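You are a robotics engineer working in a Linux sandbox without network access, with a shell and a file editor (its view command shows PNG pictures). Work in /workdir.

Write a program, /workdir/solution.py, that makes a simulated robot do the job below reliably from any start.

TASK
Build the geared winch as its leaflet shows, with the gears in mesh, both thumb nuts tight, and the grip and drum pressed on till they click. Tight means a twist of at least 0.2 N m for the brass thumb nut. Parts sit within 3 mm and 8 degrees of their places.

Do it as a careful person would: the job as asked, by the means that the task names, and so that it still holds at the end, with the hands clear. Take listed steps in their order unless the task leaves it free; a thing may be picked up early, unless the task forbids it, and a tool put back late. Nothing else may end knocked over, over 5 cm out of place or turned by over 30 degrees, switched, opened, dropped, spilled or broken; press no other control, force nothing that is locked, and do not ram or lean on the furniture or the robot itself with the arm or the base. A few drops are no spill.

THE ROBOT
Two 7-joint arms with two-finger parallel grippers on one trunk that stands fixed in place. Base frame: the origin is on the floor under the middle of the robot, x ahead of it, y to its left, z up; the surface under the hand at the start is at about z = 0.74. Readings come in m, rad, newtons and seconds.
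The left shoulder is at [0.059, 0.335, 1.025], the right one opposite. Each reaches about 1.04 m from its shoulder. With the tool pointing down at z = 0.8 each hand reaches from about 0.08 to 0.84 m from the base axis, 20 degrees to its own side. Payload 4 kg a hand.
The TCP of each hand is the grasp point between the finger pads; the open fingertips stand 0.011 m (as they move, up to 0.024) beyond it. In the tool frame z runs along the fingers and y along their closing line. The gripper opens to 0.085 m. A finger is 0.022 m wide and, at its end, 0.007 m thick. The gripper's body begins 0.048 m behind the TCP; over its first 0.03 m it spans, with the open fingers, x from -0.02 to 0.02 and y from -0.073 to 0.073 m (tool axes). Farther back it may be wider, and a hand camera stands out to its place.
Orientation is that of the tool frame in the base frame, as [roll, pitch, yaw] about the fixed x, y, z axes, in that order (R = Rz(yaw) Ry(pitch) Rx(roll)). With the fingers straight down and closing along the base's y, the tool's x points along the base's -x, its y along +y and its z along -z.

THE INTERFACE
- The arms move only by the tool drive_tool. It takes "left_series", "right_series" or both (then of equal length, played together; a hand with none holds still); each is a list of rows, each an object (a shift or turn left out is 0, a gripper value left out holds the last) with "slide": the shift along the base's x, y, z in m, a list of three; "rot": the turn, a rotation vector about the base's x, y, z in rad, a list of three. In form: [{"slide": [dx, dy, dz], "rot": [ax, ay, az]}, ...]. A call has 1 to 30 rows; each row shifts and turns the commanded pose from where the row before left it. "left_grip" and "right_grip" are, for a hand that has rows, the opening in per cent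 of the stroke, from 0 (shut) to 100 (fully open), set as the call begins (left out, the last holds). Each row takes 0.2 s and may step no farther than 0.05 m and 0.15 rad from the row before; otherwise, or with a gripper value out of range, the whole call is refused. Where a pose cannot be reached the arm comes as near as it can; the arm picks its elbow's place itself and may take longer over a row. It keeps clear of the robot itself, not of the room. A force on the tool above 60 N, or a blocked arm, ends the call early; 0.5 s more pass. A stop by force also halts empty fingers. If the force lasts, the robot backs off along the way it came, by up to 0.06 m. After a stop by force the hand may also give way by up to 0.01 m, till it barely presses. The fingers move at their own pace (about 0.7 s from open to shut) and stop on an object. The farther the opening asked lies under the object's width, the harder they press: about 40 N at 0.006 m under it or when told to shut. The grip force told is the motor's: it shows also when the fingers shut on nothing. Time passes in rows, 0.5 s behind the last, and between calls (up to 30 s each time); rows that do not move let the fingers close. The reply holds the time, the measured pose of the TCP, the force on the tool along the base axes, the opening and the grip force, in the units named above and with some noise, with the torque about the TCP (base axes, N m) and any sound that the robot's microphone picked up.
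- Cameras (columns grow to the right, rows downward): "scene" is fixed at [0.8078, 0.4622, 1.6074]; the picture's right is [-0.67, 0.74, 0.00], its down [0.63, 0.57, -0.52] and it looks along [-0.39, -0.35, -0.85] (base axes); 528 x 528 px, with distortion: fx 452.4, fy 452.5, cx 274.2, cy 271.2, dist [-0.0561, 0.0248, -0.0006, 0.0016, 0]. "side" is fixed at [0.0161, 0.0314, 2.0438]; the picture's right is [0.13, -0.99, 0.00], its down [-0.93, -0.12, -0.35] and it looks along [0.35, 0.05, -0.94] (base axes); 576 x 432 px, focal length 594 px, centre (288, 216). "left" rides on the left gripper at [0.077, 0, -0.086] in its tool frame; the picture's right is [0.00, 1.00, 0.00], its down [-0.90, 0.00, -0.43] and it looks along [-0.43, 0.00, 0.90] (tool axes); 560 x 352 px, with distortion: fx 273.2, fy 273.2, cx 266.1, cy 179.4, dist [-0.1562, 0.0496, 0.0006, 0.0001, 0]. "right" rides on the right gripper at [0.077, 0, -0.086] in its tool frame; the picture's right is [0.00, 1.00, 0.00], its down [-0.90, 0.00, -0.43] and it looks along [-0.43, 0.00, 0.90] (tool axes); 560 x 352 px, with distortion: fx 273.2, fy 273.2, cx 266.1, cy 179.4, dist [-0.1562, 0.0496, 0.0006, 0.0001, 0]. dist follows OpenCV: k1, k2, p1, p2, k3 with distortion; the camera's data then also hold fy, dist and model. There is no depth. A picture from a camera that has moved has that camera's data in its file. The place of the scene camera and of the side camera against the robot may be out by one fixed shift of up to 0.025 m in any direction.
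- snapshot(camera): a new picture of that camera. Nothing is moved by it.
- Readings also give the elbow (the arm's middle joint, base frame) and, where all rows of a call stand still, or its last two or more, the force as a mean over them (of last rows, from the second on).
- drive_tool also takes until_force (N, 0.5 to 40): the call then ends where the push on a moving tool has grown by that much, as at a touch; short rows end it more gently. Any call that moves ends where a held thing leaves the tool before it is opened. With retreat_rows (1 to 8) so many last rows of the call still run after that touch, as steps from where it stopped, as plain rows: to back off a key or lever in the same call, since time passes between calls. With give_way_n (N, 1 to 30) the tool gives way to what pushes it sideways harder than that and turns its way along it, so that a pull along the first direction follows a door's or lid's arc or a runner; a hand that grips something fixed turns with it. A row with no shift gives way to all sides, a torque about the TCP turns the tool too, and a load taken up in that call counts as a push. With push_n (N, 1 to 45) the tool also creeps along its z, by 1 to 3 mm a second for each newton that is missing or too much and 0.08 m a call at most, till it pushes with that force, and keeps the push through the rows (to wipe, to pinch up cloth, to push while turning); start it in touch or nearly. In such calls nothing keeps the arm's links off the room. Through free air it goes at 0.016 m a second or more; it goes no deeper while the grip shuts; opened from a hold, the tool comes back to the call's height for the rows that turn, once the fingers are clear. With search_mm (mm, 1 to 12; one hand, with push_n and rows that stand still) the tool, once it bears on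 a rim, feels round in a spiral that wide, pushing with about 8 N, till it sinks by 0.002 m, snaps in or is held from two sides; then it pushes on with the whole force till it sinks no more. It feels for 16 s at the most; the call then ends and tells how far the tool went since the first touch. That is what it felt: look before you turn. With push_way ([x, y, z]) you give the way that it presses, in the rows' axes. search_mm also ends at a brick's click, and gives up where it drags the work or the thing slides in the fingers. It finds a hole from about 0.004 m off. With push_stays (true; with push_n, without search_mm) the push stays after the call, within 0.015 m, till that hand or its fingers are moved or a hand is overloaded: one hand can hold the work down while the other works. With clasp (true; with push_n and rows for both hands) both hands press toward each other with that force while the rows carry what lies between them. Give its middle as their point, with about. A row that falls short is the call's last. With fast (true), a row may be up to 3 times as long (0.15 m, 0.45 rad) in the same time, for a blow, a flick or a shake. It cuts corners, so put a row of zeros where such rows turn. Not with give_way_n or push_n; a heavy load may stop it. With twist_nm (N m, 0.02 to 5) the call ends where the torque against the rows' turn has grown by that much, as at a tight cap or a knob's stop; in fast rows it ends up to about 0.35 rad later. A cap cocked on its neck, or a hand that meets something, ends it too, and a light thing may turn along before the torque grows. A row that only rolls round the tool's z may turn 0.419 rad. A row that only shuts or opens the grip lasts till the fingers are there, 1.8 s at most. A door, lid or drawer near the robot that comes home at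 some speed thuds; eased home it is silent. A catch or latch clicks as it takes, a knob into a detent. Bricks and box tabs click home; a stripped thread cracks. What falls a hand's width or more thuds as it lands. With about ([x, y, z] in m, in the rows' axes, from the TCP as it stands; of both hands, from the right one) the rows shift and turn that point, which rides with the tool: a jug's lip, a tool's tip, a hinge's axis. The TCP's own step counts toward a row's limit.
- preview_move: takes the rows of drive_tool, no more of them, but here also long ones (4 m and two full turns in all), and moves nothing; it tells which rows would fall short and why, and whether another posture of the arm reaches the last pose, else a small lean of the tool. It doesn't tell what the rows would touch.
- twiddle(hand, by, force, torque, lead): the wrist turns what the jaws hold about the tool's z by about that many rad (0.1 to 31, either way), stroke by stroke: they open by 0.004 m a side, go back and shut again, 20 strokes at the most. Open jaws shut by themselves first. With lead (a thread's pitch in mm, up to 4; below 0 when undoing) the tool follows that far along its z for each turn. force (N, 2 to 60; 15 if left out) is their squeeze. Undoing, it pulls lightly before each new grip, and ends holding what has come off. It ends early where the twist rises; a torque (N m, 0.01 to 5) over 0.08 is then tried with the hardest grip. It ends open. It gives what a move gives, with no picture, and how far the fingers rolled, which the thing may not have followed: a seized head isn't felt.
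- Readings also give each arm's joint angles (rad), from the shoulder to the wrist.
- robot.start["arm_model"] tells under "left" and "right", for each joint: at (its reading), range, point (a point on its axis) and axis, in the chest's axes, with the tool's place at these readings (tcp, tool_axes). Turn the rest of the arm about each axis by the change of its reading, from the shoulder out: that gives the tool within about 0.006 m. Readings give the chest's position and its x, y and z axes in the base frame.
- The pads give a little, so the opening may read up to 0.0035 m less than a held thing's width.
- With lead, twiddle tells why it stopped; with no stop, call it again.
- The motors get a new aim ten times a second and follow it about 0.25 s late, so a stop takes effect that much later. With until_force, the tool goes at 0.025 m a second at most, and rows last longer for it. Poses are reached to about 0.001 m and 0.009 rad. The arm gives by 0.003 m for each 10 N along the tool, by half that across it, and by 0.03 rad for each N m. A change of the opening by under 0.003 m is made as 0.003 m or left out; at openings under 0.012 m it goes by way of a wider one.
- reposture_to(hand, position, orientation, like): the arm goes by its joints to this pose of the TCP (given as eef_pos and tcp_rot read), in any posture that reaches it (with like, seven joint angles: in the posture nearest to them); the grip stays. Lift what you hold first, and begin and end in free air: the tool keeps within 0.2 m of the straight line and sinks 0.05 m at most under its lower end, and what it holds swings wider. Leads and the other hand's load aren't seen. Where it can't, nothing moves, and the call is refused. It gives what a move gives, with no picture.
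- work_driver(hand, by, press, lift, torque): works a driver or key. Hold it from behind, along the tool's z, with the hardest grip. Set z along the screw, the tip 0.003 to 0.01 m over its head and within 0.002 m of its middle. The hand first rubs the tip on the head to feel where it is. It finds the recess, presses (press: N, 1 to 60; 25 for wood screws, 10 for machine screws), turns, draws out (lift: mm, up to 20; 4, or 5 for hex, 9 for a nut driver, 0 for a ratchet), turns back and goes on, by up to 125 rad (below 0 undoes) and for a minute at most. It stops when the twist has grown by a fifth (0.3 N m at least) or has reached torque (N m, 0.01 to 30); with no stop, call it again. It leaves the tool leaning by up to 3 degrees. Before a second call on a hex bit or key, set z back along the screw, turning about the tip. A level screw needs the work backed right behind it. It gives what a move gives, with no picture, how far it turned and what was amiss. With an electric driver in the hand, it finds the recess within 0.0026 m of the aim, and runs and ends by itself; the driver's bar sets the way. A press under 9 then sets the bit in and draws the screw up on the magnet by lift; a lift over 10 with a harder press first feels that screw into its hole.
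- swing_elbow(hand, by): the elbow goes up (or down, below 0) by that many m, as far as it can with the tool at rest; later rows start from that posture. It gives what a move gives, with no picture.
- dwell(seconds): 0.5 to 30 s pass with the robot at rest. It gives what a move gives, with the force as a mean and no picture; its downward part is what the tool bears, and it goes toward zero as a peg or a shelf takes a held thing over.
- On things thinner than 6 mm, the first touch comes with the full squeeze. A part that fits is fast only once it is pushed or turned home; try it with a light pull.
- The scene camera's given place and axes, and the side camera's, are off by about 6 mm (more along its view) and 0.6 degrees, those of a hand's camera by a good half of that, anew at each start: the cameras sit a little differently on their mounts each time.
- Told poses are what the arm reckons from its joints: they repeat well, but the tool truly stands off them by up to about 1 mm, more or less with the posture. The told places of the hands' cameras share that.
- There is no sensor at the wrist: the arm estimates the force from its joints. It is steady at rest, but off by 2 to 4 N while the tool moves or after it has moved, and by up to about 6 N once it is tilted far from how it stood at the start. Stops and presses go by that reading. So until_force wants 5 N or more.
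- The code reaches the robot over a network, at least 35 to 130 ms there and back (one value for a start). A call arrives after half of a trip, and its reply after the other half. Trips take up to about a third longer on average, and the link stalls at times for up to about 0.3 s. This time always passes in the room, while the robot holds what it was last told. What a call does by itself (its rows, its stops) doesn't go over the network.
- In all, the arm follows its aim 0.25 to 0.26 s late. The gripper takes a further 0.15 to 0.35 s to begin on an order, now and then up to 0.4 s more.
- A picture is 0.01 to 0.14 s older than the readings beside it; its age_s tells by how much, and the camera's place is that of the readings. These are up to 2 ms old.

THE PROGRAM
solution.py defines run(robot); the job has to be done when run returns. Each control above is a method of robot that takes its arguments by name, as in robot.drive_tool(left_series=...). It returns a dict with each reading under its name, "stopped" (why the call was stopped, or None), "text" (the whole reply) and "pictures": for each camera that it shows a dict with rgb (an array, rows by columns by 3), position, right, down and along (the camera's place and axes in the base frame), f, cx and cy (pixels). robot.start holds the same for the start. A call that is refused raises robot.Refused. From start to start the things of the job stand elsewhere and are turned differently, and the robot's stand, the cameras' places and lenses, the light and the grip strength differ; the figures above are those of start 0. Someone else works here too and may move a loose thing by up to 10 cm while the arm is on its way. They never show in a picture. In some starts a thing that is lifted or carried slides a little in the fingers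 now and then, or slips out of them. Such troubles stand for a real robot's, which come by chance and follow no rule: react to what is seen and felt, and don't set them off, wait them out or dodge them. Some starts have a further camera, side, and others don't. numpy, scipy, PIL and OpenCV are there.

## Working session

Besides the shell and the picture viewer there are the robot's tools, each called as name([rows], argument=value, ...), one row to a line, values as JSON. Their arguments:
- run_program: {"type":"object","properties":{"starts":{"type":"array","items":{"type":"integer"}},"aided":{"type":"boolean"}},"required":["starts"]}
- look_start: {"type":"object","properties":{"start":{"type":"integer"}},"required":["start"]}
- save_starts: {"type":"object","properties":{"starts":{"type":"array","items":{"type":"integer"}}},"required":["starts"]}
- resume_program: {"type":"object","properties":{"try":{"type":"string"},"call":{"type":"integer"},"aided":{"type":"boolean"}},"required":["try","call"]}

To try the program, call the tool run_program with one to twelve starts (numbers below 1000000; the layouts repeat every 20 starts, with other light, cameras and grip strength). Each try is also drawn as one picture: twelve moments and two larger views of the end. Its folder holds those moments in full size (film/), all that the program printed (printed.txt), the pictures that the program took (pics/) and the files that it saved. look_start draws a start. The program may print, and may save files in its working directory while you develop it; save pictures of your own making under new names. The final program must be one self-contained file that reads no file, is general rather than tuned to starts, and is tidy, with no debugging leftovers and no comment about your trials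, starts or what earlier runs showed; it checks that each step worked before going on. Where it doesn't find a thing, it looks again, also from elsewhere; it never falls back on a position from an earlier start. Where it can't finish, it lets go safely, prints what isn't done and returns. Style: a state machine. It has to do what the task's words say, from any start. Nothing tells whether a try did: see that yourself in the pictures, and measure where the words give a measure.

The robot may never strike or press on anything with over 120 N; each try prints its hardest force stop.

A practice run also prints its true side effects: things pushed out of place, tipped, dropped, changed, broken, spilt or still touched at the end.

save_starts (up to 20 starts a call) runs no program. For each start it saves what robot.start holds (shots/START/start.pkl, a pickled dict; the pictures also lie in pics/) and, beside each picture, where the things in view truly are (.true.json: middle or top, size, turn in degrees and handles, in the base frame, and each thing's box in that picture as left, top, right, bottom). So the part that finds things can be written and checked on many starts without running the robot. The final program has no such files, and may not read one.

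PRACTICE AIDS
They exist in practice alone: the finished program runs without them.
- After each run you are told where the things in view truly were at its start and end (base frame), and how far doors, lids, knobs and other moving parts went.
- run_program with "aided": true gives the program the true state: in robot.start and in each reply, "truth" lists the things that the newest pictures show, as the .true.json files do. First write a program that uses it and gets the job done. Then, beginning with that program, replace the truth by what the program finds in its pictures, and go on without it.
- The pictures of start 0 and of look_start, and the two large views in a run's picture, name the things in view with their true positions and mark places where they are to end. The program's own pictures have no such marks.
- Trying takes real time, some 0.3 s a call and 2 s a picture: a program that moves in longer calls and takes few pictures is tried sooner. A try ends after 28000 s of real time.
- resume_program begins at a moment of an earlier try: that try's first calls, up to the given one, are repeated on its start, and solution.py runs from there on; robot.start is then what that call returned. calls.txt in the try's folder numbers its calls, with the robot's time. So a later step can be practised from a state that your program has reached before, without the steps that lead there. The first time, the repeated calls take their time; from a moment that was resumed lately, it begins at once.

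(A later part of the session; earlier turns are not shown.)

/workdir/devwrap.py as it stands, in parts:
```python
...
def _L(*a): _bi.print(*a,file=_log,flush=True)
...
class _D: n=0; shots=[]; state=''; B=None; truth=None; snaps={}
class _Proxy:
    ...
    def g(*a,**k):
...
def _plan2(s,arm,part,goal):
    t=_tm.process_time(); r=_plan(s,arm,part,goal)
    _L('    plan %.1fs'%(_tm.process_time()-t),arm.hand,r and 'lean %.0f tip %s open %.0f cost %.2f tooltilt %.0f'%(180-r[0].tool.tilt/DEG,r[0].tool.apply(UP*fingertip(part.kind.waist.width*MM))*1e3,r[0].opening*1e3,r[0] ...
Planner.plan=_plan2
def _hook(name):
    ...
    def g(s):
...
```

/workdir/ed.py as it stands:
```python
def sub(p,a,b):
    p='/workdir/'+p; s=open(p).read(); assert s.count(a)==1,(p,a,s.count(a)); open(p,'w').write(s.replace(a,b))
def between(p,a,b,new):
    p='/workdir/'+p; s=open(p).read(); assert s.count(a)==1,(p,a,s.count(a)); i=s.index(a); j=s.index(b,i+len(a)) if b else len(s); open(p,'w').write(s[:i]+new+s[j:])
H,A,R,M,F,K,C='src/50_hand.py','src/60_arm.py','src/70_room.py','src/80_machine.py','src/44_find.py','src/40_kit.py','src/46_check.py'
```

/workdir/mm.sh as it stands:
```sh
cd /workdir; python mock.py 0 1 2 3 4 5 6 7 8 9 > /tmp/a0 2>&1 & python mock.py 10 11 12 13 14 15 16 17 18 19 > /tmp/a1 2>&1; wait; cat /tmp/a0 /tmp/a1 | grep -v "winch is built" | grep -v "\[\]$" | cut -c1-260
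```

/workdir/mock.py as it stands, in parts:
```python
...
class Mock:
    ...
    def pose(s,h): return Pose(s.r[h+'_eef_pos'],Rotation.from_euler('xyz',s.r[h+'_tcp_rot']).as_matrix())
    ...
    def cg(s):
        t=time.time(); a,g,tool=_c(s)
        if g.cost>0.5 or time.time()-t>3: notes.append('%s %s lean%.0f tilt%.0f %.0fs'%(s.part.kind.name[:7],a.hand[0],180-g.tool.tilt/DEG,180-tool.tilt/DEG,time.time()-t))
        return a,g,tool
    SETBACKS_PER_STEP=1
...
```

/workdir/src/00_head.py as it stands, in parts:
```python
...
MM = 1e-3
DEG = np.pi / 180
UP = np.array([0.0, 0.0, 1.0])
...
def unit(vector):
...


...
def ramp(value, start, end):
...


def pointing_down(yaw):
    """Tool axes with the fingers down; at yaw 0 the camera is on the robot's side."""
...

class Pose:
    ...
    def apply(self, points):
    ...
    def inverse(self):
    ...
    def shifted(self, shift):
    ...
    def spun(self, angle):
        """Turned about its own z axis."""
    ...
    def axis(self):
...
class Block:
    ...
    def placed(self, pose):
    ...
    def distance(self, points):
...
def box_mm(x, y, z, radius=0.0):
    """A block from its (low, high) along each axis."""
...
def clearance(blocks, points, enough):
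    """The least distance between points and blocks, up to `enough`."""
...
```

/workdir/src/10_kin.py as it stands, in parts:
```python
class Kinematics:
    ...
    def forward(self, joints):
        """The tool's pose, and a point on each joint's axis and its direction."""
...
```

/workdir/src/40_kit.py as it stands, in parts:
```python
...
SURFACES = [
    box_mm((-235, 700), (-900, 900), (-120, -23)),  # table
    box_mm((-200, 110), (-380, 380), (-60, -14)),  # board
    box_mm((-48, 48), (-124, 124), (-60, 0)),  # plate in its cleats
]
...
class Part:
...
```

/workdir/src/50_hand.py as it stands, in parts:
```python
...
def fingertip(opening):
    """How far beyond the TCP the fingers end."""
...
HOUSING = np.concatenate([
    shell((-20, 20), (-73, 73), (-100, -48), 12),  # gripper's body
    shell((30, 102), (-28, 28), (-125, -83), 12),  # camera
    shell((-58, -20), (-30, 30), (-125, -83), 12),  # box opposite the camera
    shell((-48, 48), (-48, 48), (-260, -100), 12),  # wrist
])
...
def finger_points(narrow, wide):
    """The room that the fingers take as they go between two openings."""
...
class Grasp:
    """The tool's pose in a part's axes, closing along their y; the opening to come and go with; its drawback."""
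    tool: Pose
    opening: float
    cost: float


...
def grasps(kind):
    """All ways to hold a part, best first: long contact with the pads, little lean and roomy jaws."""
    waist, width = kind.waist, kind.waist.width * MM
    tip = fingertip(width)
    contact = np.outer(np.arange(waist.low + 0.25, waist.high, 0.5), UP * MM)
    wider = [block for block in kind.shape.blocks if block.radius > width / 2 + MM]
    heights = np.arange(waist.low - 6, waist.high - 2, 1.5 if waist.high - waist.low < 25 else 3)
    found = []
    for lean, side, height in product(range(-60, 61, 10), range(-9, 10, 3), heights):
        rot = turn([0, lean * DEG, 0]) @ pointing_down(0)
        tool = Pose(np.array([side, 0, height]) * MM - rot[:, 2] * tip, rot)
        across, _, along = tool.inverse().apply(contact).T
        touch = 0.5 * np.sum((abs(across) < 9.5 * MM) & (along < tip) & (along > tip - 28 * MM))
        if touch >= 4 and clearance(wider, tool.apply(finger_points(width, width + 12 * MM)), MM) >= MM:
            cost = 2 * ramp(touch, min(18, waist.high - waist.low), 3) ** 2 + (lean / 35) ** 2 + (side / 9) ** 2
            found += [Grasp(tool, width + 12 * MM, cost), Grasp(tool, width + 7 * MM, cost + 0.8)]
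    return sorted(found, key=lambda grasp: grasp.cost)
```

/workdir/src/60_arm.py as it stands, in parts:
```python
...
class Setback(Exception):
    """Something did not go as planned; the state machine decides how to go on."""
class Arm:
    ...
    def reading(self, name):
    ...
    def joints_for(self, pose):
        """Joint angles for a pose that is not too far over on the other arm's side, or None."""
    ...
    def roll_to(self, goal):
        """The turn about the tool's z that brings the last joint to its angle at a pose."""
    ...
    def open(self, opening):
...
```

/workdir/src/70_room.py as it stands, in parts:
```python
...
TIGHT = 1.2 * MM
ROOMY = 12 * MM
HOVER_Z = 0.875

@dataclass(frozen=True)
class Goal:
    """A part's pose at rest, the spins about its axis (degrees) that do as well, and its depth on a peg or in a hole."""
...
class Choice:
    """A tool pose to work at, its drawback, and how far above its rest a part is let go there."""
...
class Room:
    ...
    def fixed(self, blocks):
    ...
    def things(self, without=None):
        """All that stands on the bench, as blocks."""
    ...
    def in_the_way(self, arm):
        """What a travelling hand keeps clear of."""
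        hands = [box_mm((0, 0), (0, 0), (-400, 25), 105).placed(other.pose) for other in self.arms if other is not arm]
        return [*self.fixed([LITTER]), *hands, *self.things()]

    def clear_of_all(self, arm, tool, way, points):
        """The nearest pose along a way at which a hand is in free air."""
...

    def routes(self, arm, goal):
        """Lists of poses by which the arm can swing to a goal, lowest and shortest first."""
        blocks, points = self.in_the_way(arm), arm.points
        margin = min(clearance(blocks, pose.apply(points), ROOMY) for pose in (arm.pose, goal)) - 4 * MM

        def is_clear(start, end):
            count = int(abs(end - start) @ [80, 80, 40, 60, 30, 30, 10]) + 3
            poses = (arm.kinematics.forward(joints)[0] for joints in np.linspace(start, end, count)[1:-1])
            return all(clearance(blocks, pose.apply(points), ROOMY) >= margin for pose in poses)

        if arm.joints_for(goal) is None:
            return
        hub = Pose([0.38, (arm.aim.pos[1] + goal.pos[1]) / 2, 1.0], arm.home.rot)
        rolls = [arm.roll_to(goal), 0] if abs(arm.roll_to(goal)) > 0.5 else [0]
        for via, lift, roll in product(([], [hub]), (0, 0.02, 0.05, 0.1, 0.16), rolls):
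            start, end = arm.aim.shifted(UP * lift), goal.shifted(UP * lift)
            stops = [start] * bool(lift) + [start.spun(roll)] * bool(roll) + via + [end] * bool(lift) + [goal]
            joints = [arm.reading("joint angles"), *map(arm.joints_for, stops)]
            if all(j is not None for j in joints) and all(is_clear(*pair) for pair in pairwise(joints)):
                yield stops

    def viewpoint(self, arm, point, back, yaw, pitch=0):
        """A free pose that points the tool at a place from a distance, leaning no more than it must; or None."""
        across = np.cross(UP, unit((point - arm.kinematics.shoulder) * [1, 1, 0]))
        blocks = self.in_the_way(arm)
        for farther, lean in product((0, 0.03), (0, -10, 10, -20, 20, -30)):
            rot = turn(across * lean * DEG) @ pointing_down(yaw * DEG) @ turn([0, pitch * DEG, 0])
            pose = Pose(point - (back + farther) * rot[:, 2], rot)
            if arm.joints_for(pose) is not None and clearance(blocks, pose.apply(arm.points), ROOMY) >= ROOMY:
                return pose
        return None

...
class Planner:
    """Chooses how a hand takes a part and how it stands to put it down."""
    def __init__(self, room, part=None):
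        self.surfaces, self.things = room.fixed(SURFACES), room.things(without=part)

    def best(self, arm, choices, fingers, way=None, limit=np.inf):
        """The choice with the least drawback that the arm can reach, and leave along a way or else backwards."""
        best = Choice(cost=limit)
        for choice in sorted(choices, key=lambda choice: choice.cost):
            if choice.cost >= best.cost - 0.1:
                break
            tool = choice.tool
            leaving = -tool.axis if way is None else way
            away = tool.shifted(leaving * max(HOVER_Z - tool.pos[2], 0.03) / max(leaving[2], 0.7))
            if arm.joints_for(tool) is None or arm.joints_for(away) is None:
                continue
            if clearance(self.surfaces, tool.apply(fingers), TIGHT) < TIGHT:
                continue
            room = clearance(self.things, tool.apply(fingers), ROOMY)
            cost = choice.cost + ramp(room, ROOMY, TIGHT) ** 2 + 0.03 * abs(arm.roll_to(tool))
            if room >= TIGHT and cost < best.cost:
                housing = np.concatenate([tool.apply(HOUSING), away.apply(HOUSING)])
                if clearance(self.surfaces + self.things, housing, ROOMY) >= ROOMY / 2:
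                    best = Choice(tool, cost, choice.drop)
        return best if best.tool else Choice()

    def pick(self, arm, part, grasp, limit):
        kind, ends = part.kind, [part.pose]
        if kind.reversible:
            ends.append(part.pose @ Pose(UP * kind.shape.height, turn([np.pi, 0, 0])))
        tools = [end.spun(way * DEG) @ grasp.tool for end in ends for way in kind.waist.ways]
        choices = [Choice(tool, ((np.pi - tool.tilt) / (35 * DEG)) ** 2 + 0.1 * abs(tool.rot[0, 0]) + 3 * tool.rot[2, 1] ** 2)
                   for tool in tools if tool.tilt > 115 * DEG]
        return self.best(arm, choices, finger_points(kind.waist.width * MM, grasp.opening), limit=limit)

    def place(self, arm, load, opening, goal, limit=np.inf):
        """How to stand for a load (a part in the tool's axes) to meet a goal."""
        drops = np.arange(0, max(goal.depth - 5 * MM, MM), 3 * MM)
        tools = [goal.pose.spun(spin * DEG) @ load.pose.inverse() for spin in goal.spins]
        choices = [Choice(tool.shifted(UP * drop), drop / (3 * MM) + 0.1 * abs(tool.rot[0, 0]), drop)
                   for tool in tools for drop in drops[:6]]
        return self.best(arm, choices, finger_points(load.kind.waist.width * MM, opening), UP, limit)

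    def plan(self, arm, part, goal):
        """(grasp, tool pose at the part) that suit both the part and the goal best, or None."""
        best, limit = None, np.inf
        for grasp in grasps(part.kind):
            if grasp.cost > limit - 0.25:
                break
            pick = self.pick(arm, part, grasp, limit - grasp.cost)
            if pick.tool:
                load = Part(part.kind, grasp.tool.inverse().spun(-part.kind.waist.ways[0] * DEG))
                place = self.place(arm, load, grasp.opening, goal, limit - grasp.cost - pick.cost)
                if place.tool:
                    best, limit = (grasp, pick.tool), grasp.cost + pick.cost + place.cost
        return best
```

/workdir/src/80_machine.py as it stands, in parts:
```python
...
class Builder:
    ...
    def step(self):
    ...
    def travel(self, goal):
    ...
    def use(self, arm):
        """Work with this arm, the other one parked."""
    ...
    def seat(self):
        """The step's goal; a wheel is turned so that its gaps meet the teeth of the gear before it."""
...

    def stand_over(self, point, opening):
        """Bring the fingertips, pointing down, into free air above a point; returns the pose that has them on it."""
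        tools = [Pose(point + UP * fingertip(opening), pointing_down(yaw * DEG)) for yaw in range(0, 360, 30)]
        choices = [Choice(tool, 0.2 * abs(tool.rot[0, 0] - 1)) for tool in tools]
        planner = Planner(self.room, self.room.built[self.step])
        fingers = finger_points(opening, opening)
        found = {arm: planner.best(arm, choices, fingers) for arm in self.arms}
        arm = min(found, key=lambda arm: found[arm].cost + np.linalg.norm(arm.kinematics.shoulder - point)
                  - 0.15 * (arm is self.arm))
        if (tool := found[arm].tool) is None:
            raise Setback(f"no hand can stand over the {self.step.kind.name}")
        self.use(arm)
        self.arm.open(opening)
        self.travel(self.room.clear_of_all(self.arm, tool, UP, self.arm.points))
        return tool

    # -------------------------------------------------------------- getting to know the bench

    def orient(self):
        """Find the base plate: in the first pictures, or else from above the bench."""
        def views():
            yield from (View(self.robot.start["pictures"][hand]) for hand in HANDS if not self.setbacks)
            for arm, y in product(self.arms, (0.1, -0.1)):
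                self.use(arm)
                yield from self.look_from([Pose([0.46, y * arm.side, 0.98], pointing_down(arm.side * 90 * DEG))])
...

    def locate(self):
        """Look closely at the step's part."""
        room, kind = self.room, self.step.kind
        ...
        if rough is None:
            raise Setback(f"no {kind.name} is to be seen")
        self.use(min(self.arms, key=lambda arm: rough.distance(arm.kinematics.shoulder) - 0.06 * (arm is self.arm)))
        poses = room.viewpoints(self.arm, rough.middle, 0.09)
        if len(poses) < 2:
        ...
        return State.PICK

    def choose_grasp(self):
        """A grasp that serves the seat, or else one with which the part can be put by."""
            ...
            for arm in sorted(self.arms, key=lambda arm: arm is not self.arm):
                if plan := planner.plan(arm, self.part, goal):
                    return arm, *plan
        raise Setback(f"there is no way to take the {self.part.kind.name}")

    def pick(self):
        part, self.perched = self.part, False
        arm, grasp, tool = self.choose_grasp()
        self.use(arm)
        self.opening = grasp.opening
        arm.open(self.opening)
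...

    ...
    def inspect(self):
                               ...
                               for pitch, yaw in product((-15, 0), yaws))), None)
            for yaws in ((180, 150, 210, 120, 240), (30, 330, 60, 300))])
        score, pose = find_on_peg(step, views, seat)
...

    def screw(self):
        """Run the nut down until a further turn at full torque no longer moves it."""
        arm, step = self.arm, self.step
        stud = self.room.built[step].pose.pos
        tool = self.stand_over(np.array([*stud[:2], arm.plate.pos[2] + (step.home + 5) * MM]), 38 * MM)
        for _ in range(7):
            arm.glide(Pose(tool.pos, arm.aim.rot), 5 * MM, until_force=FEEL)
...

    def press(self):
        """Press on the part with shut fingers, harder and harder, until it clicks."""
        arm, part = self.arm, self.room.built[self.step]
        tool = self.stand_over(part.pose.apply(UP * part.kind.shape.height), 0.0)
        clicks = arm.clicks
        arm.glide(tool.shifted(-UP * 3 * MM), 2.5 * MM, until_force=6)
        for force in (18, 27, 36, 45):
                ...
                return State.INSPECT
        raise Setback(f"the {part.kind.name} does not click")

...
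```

```bash
cd /workdir; python - <<'E'
exec(open('/workdir/ed.py').read())
between(R,'    def routes(self','    def viewpoint(','''    def routes(self, arm, goal):
        """Lists of poses by which the arm can swing to a goal, lowest and shortest first."""
        if arm.joints_for(goal) is None:
            return
        here, roll, blocks, points = arm.aim, arm.roll_to(goal), self.in_the_way(arm), arm.points
        margin = min(clearance(blocks, pose.apply(points), ROOMY) for pose in (here, goal)) - 4 * MM

        @lru_cache(None)
        def is_clear(*ends):
            start, end = (arm.reading("joint angles") if pose is here else arm.joints_for(pose) for pose in ends)
            if start is None or end is None:
                return False
            count = int(abs(end - start) @ [80, 80, 40, 60, 30, 30, 10]) + 2
            poses = (arm.kinematics.forward(joints)[0] for joints in np.linspace(end, start, count, endpoint=False))
            return all(clearance(blocks, pose.apply(points), ROOMY) >= margin for pose in poses)

        def detours(pose):
            inward = unit((arm.kinematics.shoulder - pose.pos) * [1, 1, 0])
            steps = ((0.02, 0), (0.05, 0), (0.05, 0.06), (0.1, 0.03), (0.16, 0.1))
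            return [[], *([pose.shifted(UP * up + inward * back)] for up, back in steps)]

        starts = [(rank, first + rolled) for rank, first in enumerate(detours(here))
                  for rolled in [[[here, *first][-1].spun(roll)]] * int(abs(roll) > 0.5) + [[]]]
        hubs = [(0, []), (7, [Pose([0.38, (here.pos[1] + goal.pos[1]) / 2, 1.0], arm.home.rot)])]
        for legs in sorted(product(starts, hubs, enumerate(detours(goal))), key=lambda legs: sum(leg[0] for leg in legs)):
            stops = [stop for _, leg in legs for stop in leg] + [goal]
            if all(is_clear(*pair) for pair in pairwise([here, *stops])):
                yield stops

''')
between(R,'    def best(self','    def pick(','''    def best(self, arm, choices, fingers, limit=np.inf, backwards=False):
        """The choice with the least drawback that the arm can reach, and leave upwards and perhaps backwards too."""
        best = Choice(cost=limit)
        for choice in sorted(choices, key=lambda choice: choice.cost):
            if choice.cost >= best.cost - 0.1:
                break
            tool = choice.tool
            poses = [tool, *(tool.shifted(way * max(HOVER_Z - tool.pos[2], 0.03) / max(way[2], 0.7))
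                             for way in [UP, -tool.axis][:1 + backwards])]
            if (clearance(self.surfaces, tool.apply(fingers), TIGHT) < TIGHT
                    or any(arm.joints_for(pose) is None for pose in poses)):
                continue
            room = clearance(self.things, tool.apply(fingers), ROOMY)
            cost = choice.cost + ramp(room, ROOMY, TIGHT) ** 2 + 0.03 * abs(arm.roll_to(tool))
            if room >= TIGHT and cost < best.cost:
                housing = np.concatenate([pose.apply(HOUSING) for pose in poses])
                blocks = [*self.surfaces, *self.things, *(hand_block(a.home) for a in self.arms if a is not arm)]
                if clearance(blocks, housing, ROOMY) >= ROOMY / 2:
                    best = Choice(tool, cost, choice.drop)
        return best if best.tool else Choice()

''')
sub(R,'grasp.opening), limit=limit)','grasp.opening), limit, backwards=True)')
sub(R,'opening), UP, limit)','opening), limit)')
sub(R,'self.surfaces, self.things = room.fixed(SURFACES), room.things(without=part)','self.arms, self.surfaces, self.things = room.arms, room.fixed(SURFACES), room.things(without=part)')
sub(R,'box_mm((0, 0), (0, 0), (-400, 25), 105).placed(other.pose)','hand_block(other.pose)')
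sub(H,'@dataclass(frozen=True)\nclass Grasp','''def hand_block(tool):
    return box_mm((0, 0), (0, 0), (-400, 25), 105).placed(tool)


@dataclass(frozen=True)
class Grasp''')
between(R,'    def plan(self','','''    def plan(self, arm, part, goal):
        """The grasp that suits both the part and the goal best, or None."""
        best, limit = None, np.inf
        for grasp in grasps(part.kind):
            if grasp.cost > limit - 0.25:
                break
            pick = self.pick(arm, part, grasp, limit - grasp.cost)
            if pick.tool:
                load = Part(part.kind, grasp.tool.inverse().spun(-part.kind.waist.ways[0] * DEG))
                place = self.place(arm, load, grasp.opening, goal, limit - grasp.cost - pick.cost)
                if place.tool:
                    limit = grasp.cost + pick.cost + place.cost
                    best = Grasp(pick.tool, grasp.opening, limit)
        return best
''')
sub(H,'''    """The tool's pose in a part's axes, closing along their y; the opening to come and go with; its drawback."""''','''    """The tool's pose at a part, the opening to come and go with, and the drawback."""''')
sub(H,'"""All ways to hold a part, best first: long contact with the pads, little lean and roomy jaws."""','"""All ways to hold a part across its y axis, best first: long contact with the pads, little lean, roomy jaws."""')
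sub(M,'''        self.use(min(self.arms, key=lambda arm: rough.distance(arm.kinematics.shoulder) - 0.06 * (arm is self.arm)))
''','''        self.use(min(self.arms, key=lambda arm: self.drawback(arm, rough)))
''')
sub(M,'''    def locate(self):''','''    def drawback(self, arm, part):
        """How ill an arm suits the taking of a part to its seat."""
        grasp = Planner(self.room, part).plan(arm, part, self.seat())
        return (grasp.cost if grasp else 20) + 3 * part.distance(arm.kinematics.shoulder) - 0.4 * (arm is self.arm)

    def locate(self):''')
sub(M,'''                if plan := planner.plan(arm, self.part, goal):
                    return arm, *plan''','''                if grasp := planner.plan(arm, self.part, goal):
                    return arm, grasp''')
sub(M,'''        arm, grasp, tool = self.choose_grasp()
        self.use(arm)
        self.opening = grasp.opening''','''        arm, grasp = self.choose_grasp()
        self.use(arm)
        tool, self.opening = grasp.tool, grasp.opening''')
sub(M,'''        arm, step = self.arm, self.step
        stud = self.room.built[step].pose.pos
        tool = self.stand_over(np.array([*stud[:2], arm.plate.pos[2] + (step.home + 5) * MM]), 38 * MM)
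''','''        tool = self.stand_over(self.step.home + 5, 38 * MM)
        arm = self.arm
''')
sub(M,'''        arm, part = self.arm, self.room.built[self.step]
        tool = self.stand_over(part.pose.apply(UP * part.kind.shape.height), 0.0)
        clicks = arm.clicks
''','''        kind = self.step.kind
        tool = self.stand_over(self.step.rest + kind.shape.height / MM, 0.0)
        arm, clicks = self.arm, self.arm.clicks
''')
sub(M,'f"the {part.kind.name} does not click"','f"the {kind.name} does not click"')
between(M,'    def stand_over(','    # -------------------------------------------------------------- getting','''    def stand_over(self, height, opening):
        """Bring a hand, pointing down, over the step's peg; returns the pose with the fingertips at a height (mm)."""
        planner, found = Planner(self.room, self.room.built[self.step]), {}
        for arm in self.arms:
            point = arm.plate.apply(np.array([0, self.step.y, height]) * MM)
            tools = [Pose(point + UP * fingertip(opening), pointing_down(yaw * DEG)) for yaw in range(0, 360, 30)]
            cost = np.linalg.norm(arm.kinematics.shoulder - point) - 0.1 * (arm is self.arm)
            found[arm] = planner.best(arm, [Choice(tool, cost + 0.2 * (1 - tool.rot[0, 0])) for tool in tools],
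                                      finger_points(opening, opening))
        arm = min(found, key=lambda arm: found[arm].cost)
        if found[arm].tool is None:
            raise Setback(f"no hand can stand over the {self.step.kind.name}")
        self.use(arm)
        arm.open(opening)
        self.travel(self.room.clear_of_all(arm, found[arm].tool, UP, arm.points))
        return found[arm].tool

''')
sub(M,'((180, 150, 210, 120, 240), (30, 330, 60, 300))','((180, 150, 210, 120, 240), (30, 330, 60, 300, 90, 270))')
sub('mock.py',"a,g,tool=_c(s)","a,g=_c(s); tool=g.tool")
sub('mock.py',"if g.cost>0.5 or time.time()-t>3: notes.append('%s %s lean%.0f tilt%.0f %.0fs'%(s.part.kind.name[:7],a.hand[0],180-g.tool.tilt/DEG,","if g.cost>1.3 or time.time()-t>3: notes.append('%s %s c%.1f lean%.0f tilt%.0f %.0fs'%(s.part.kind.name[:7],a.hand[0],g.cost,np.arccos(abs(tool.axis@s.part.pose.axis))/DEG,")
sub('mock.py',"return a,g,tool","return a,g")
between('devwrap.py',"    _L('    plan %.1fs'","Planner.plan=_plan2","""    if _D.state=='pick' or not r: _L('    plan %.1fs'%(_tm.process_time()-t),arm.hand,r and 'lean %.0f tip %s open %.0f cost %.2f tooltilt %.0f'%(np.arccos(min(1,abs(r.tool.axis@part.pose.axis)))/DEG,part.pose.inverse().apply(r.tool.apply(UP*fingertip(part.kind.waist.width*MM)))*1e3,r.opening*1e3,r.cost,180-r.tool.tilt/DEG))
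    return r
""")
E
bash mm.sh
```

```text
1 t870 {'r': 152, 'd': 399, 's': 117} 36s ['yellow  r c2.3 lean30 tilt14 0s']
3 t859 {'r': 151, 'd': 391, 's': 115} 30s ['short s l c1.9 lean10 tilt10 1s']
4 t881 {'r': 156, 'd': 402, 's': 121} 36s ['green d r c2.0 lean20 tilt6 0s', 'pillar l c5.4 lean50 tilt40 2s']
7 t870 {'r': 154, 'd': 396, 's': 119} 30s ['tall sp l c5.2 lean30 tilt60 2s', 'yellow  r c2.2 lean30 tilt10 0s']
8 t872 {'r': 153, 'd': 395, 's': 119} 29s ['green d r c1.9 lean20 tilt5 0s']
9 t897 {'r': 157, 'd': 400, 's': 121} 33s ['short s l c1.8 lean10 tilt10 1s', 'pillar l c5.8 lean30 tilt60 4s']
10 t892 {'r': 154, 'd': 387, 's': 117} 30s ['pillar r c4.2 lean50 tilt40 1s']
11 t908 {'r': 158, 'd': 395, 's': 119} 26s ['thumb n l c3.8 lean50 tilt40 1s']
12 t915 {'r': 157, 'd': 404, 's': 123} 28s ['short s l c7.0 lean30 tilt60 2s', 'blue do r c1.9 lean20 tilt6 0s', 'yellow  r c1.6 lean20 tilt6 0s']
16 t893 {'r': 161, 'd': 401, 's': 121} 33s ['short s l c7.9 lean60 tilt30 2s']
18 t851 {'r': 149, 'd': 385, 's': 115} 36s ['short s l c1.4 lean0 tilt0 1s']
```

```bash
cd /workdir; ls -la; wc -l src/*.py; cat mk.sh; ls runs
```

```text
total 304
drwxr-xr-x  8 agent agent  4096 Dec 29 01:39 .
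drwxr-xr-x 22 root  root   4096 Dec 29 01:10 ..
-rw-r--r--  1 agent agent  3960 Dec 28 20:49 cal.pkl
-rw-r--r--  1 agent agent  2197 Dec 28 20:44 devlib.py
-rw-r--r--  1 agent agent  4700 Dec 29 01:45 devwrap.py
-rw-r--r--  1 agent agent  2170 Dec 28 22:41 dv.py
-rw-r--r--  1 agent agent   454 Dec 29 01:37 ed.py
-rw-r--r--  1 agent agent  1606 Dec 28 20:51 exp1.py
-rw-r--r--  1 agent agent  1515 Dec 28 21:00 exp2.py
-rw-r--r--  1 agent agent  3399 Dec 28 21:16 exp3.py
-rw-r--r--  1 agent agent   579 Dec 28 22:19 exp4.py
-rw-r--r--  1 agent agent  2154 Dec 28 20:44 exp_data.py
-rw-r--r--  1 agent agent  5057 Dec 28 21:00 exp_lib.py
-rwxr-xr-x  1 agent agent   267 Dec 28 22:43 mk.sh
-rw-r--r--  1 agent agent   211 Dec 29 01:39 mm.sh
-rw-r--r--  1 agent agent  3741 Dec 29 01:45 mock.py
-rw-r--r--  1 agent agent   650 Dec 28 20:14 mont.py
-rw-r--r--  1 agent agent   477 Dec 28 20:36 mount4.pkl
drwxr-xr-x  2 agent agent  4096 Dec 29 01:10 pics
drwxr-xr-x 24 agent agent  4096 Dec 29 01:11 runs
-rw-r--r--  1 agent agent   513 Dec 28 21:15 sh.py
drwxr-xr-x 22 agent agent  4096 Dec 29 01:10 shots
-rw-r--r--  1 agent agent 78113 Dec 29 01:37 solution.py
drwxr-xr-x  2 agent agent  4096 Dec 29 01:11 src
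drwxr-xr-x  3 agent agent  4096 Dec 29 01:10 start0
-rw-r--r--  1 agent agent   447 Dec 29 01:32 t_a.py
-rw-r--r--  1 agent agent  1368 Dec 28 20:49 t_cal.py
-rw-r--r--  1 agent agent  1659 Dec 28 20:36 t_cal2.py
-rw-r--r--  1 agent agent  1187 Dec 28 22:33 t_close.py
-rw-r--r--  1 agent agent  3066 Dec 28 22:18 t_col.py
-rw-r--r--  1 agent agent  1178 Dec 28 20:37 t_dims.py
-rw-r--r--  1 agent agent   671 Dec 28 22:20 t_h.py
-rw-r--r--  1 agent agent   714 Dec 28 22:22 t_leaf.py
-rw-r--r--  1 agent agent   262 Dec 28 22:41 t_plan.py
-rw-r--r--  1 agent agent   467 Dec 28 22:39 t_plate.py
-rw-r--r--  1 agent agent   741 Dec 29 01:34 t_riv.py
-rw-r--r--  1 agent agent   199 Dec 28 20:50 t_s.py
-rw-r--r--  1 agent agent  1225 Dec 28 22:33 t_sur.py
-rw-r--r--  1 agent agent   521 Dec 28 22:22 t_tint.py
-rw-r--r--  1 agent agent   543 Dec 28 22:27 t_z.py
-rw-r--r--  1 agent agent 51298 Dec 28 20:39 truth.pkl
drwxr-xr-x  2 agent agent  4096 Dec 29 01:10 v
  126 src/00_head.py
   44 src/10_kin.py
  101 src/20_view.py
  175 src/30_solid.py
  119 src/40_kit.py
   70 src/42_plate.py
  174 src/44_find.py
   14 src/46_check.py
   68 src/50_hand.py
   94 src/60_arm.py
  180 src/70_room.py
  386 src/80_machine.py
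 1551 total
#!/bin/bash
# mk.sh [dev|extra files]
cd /workdir; if [ -z "$1" ]; then cat src/*.py > solution.py; else cat src/*.py "$@" > solution.py; fi; cd /tmp && python -c "exec(open('/workdir/solution.py').read())"; python -m pyflakes /workdir/solution.py 2>/dev/null | head
002_start0
003_start0
004_start0
005_start24
006_start22
006_start26
006_start27
006_start28
006_start29
006_start30
006_start31
006_start32
006_start35
006_start36
006_start37
007_start0
008_start0
009_start0
010_start0
011_start0
011_start16
011_start7
```

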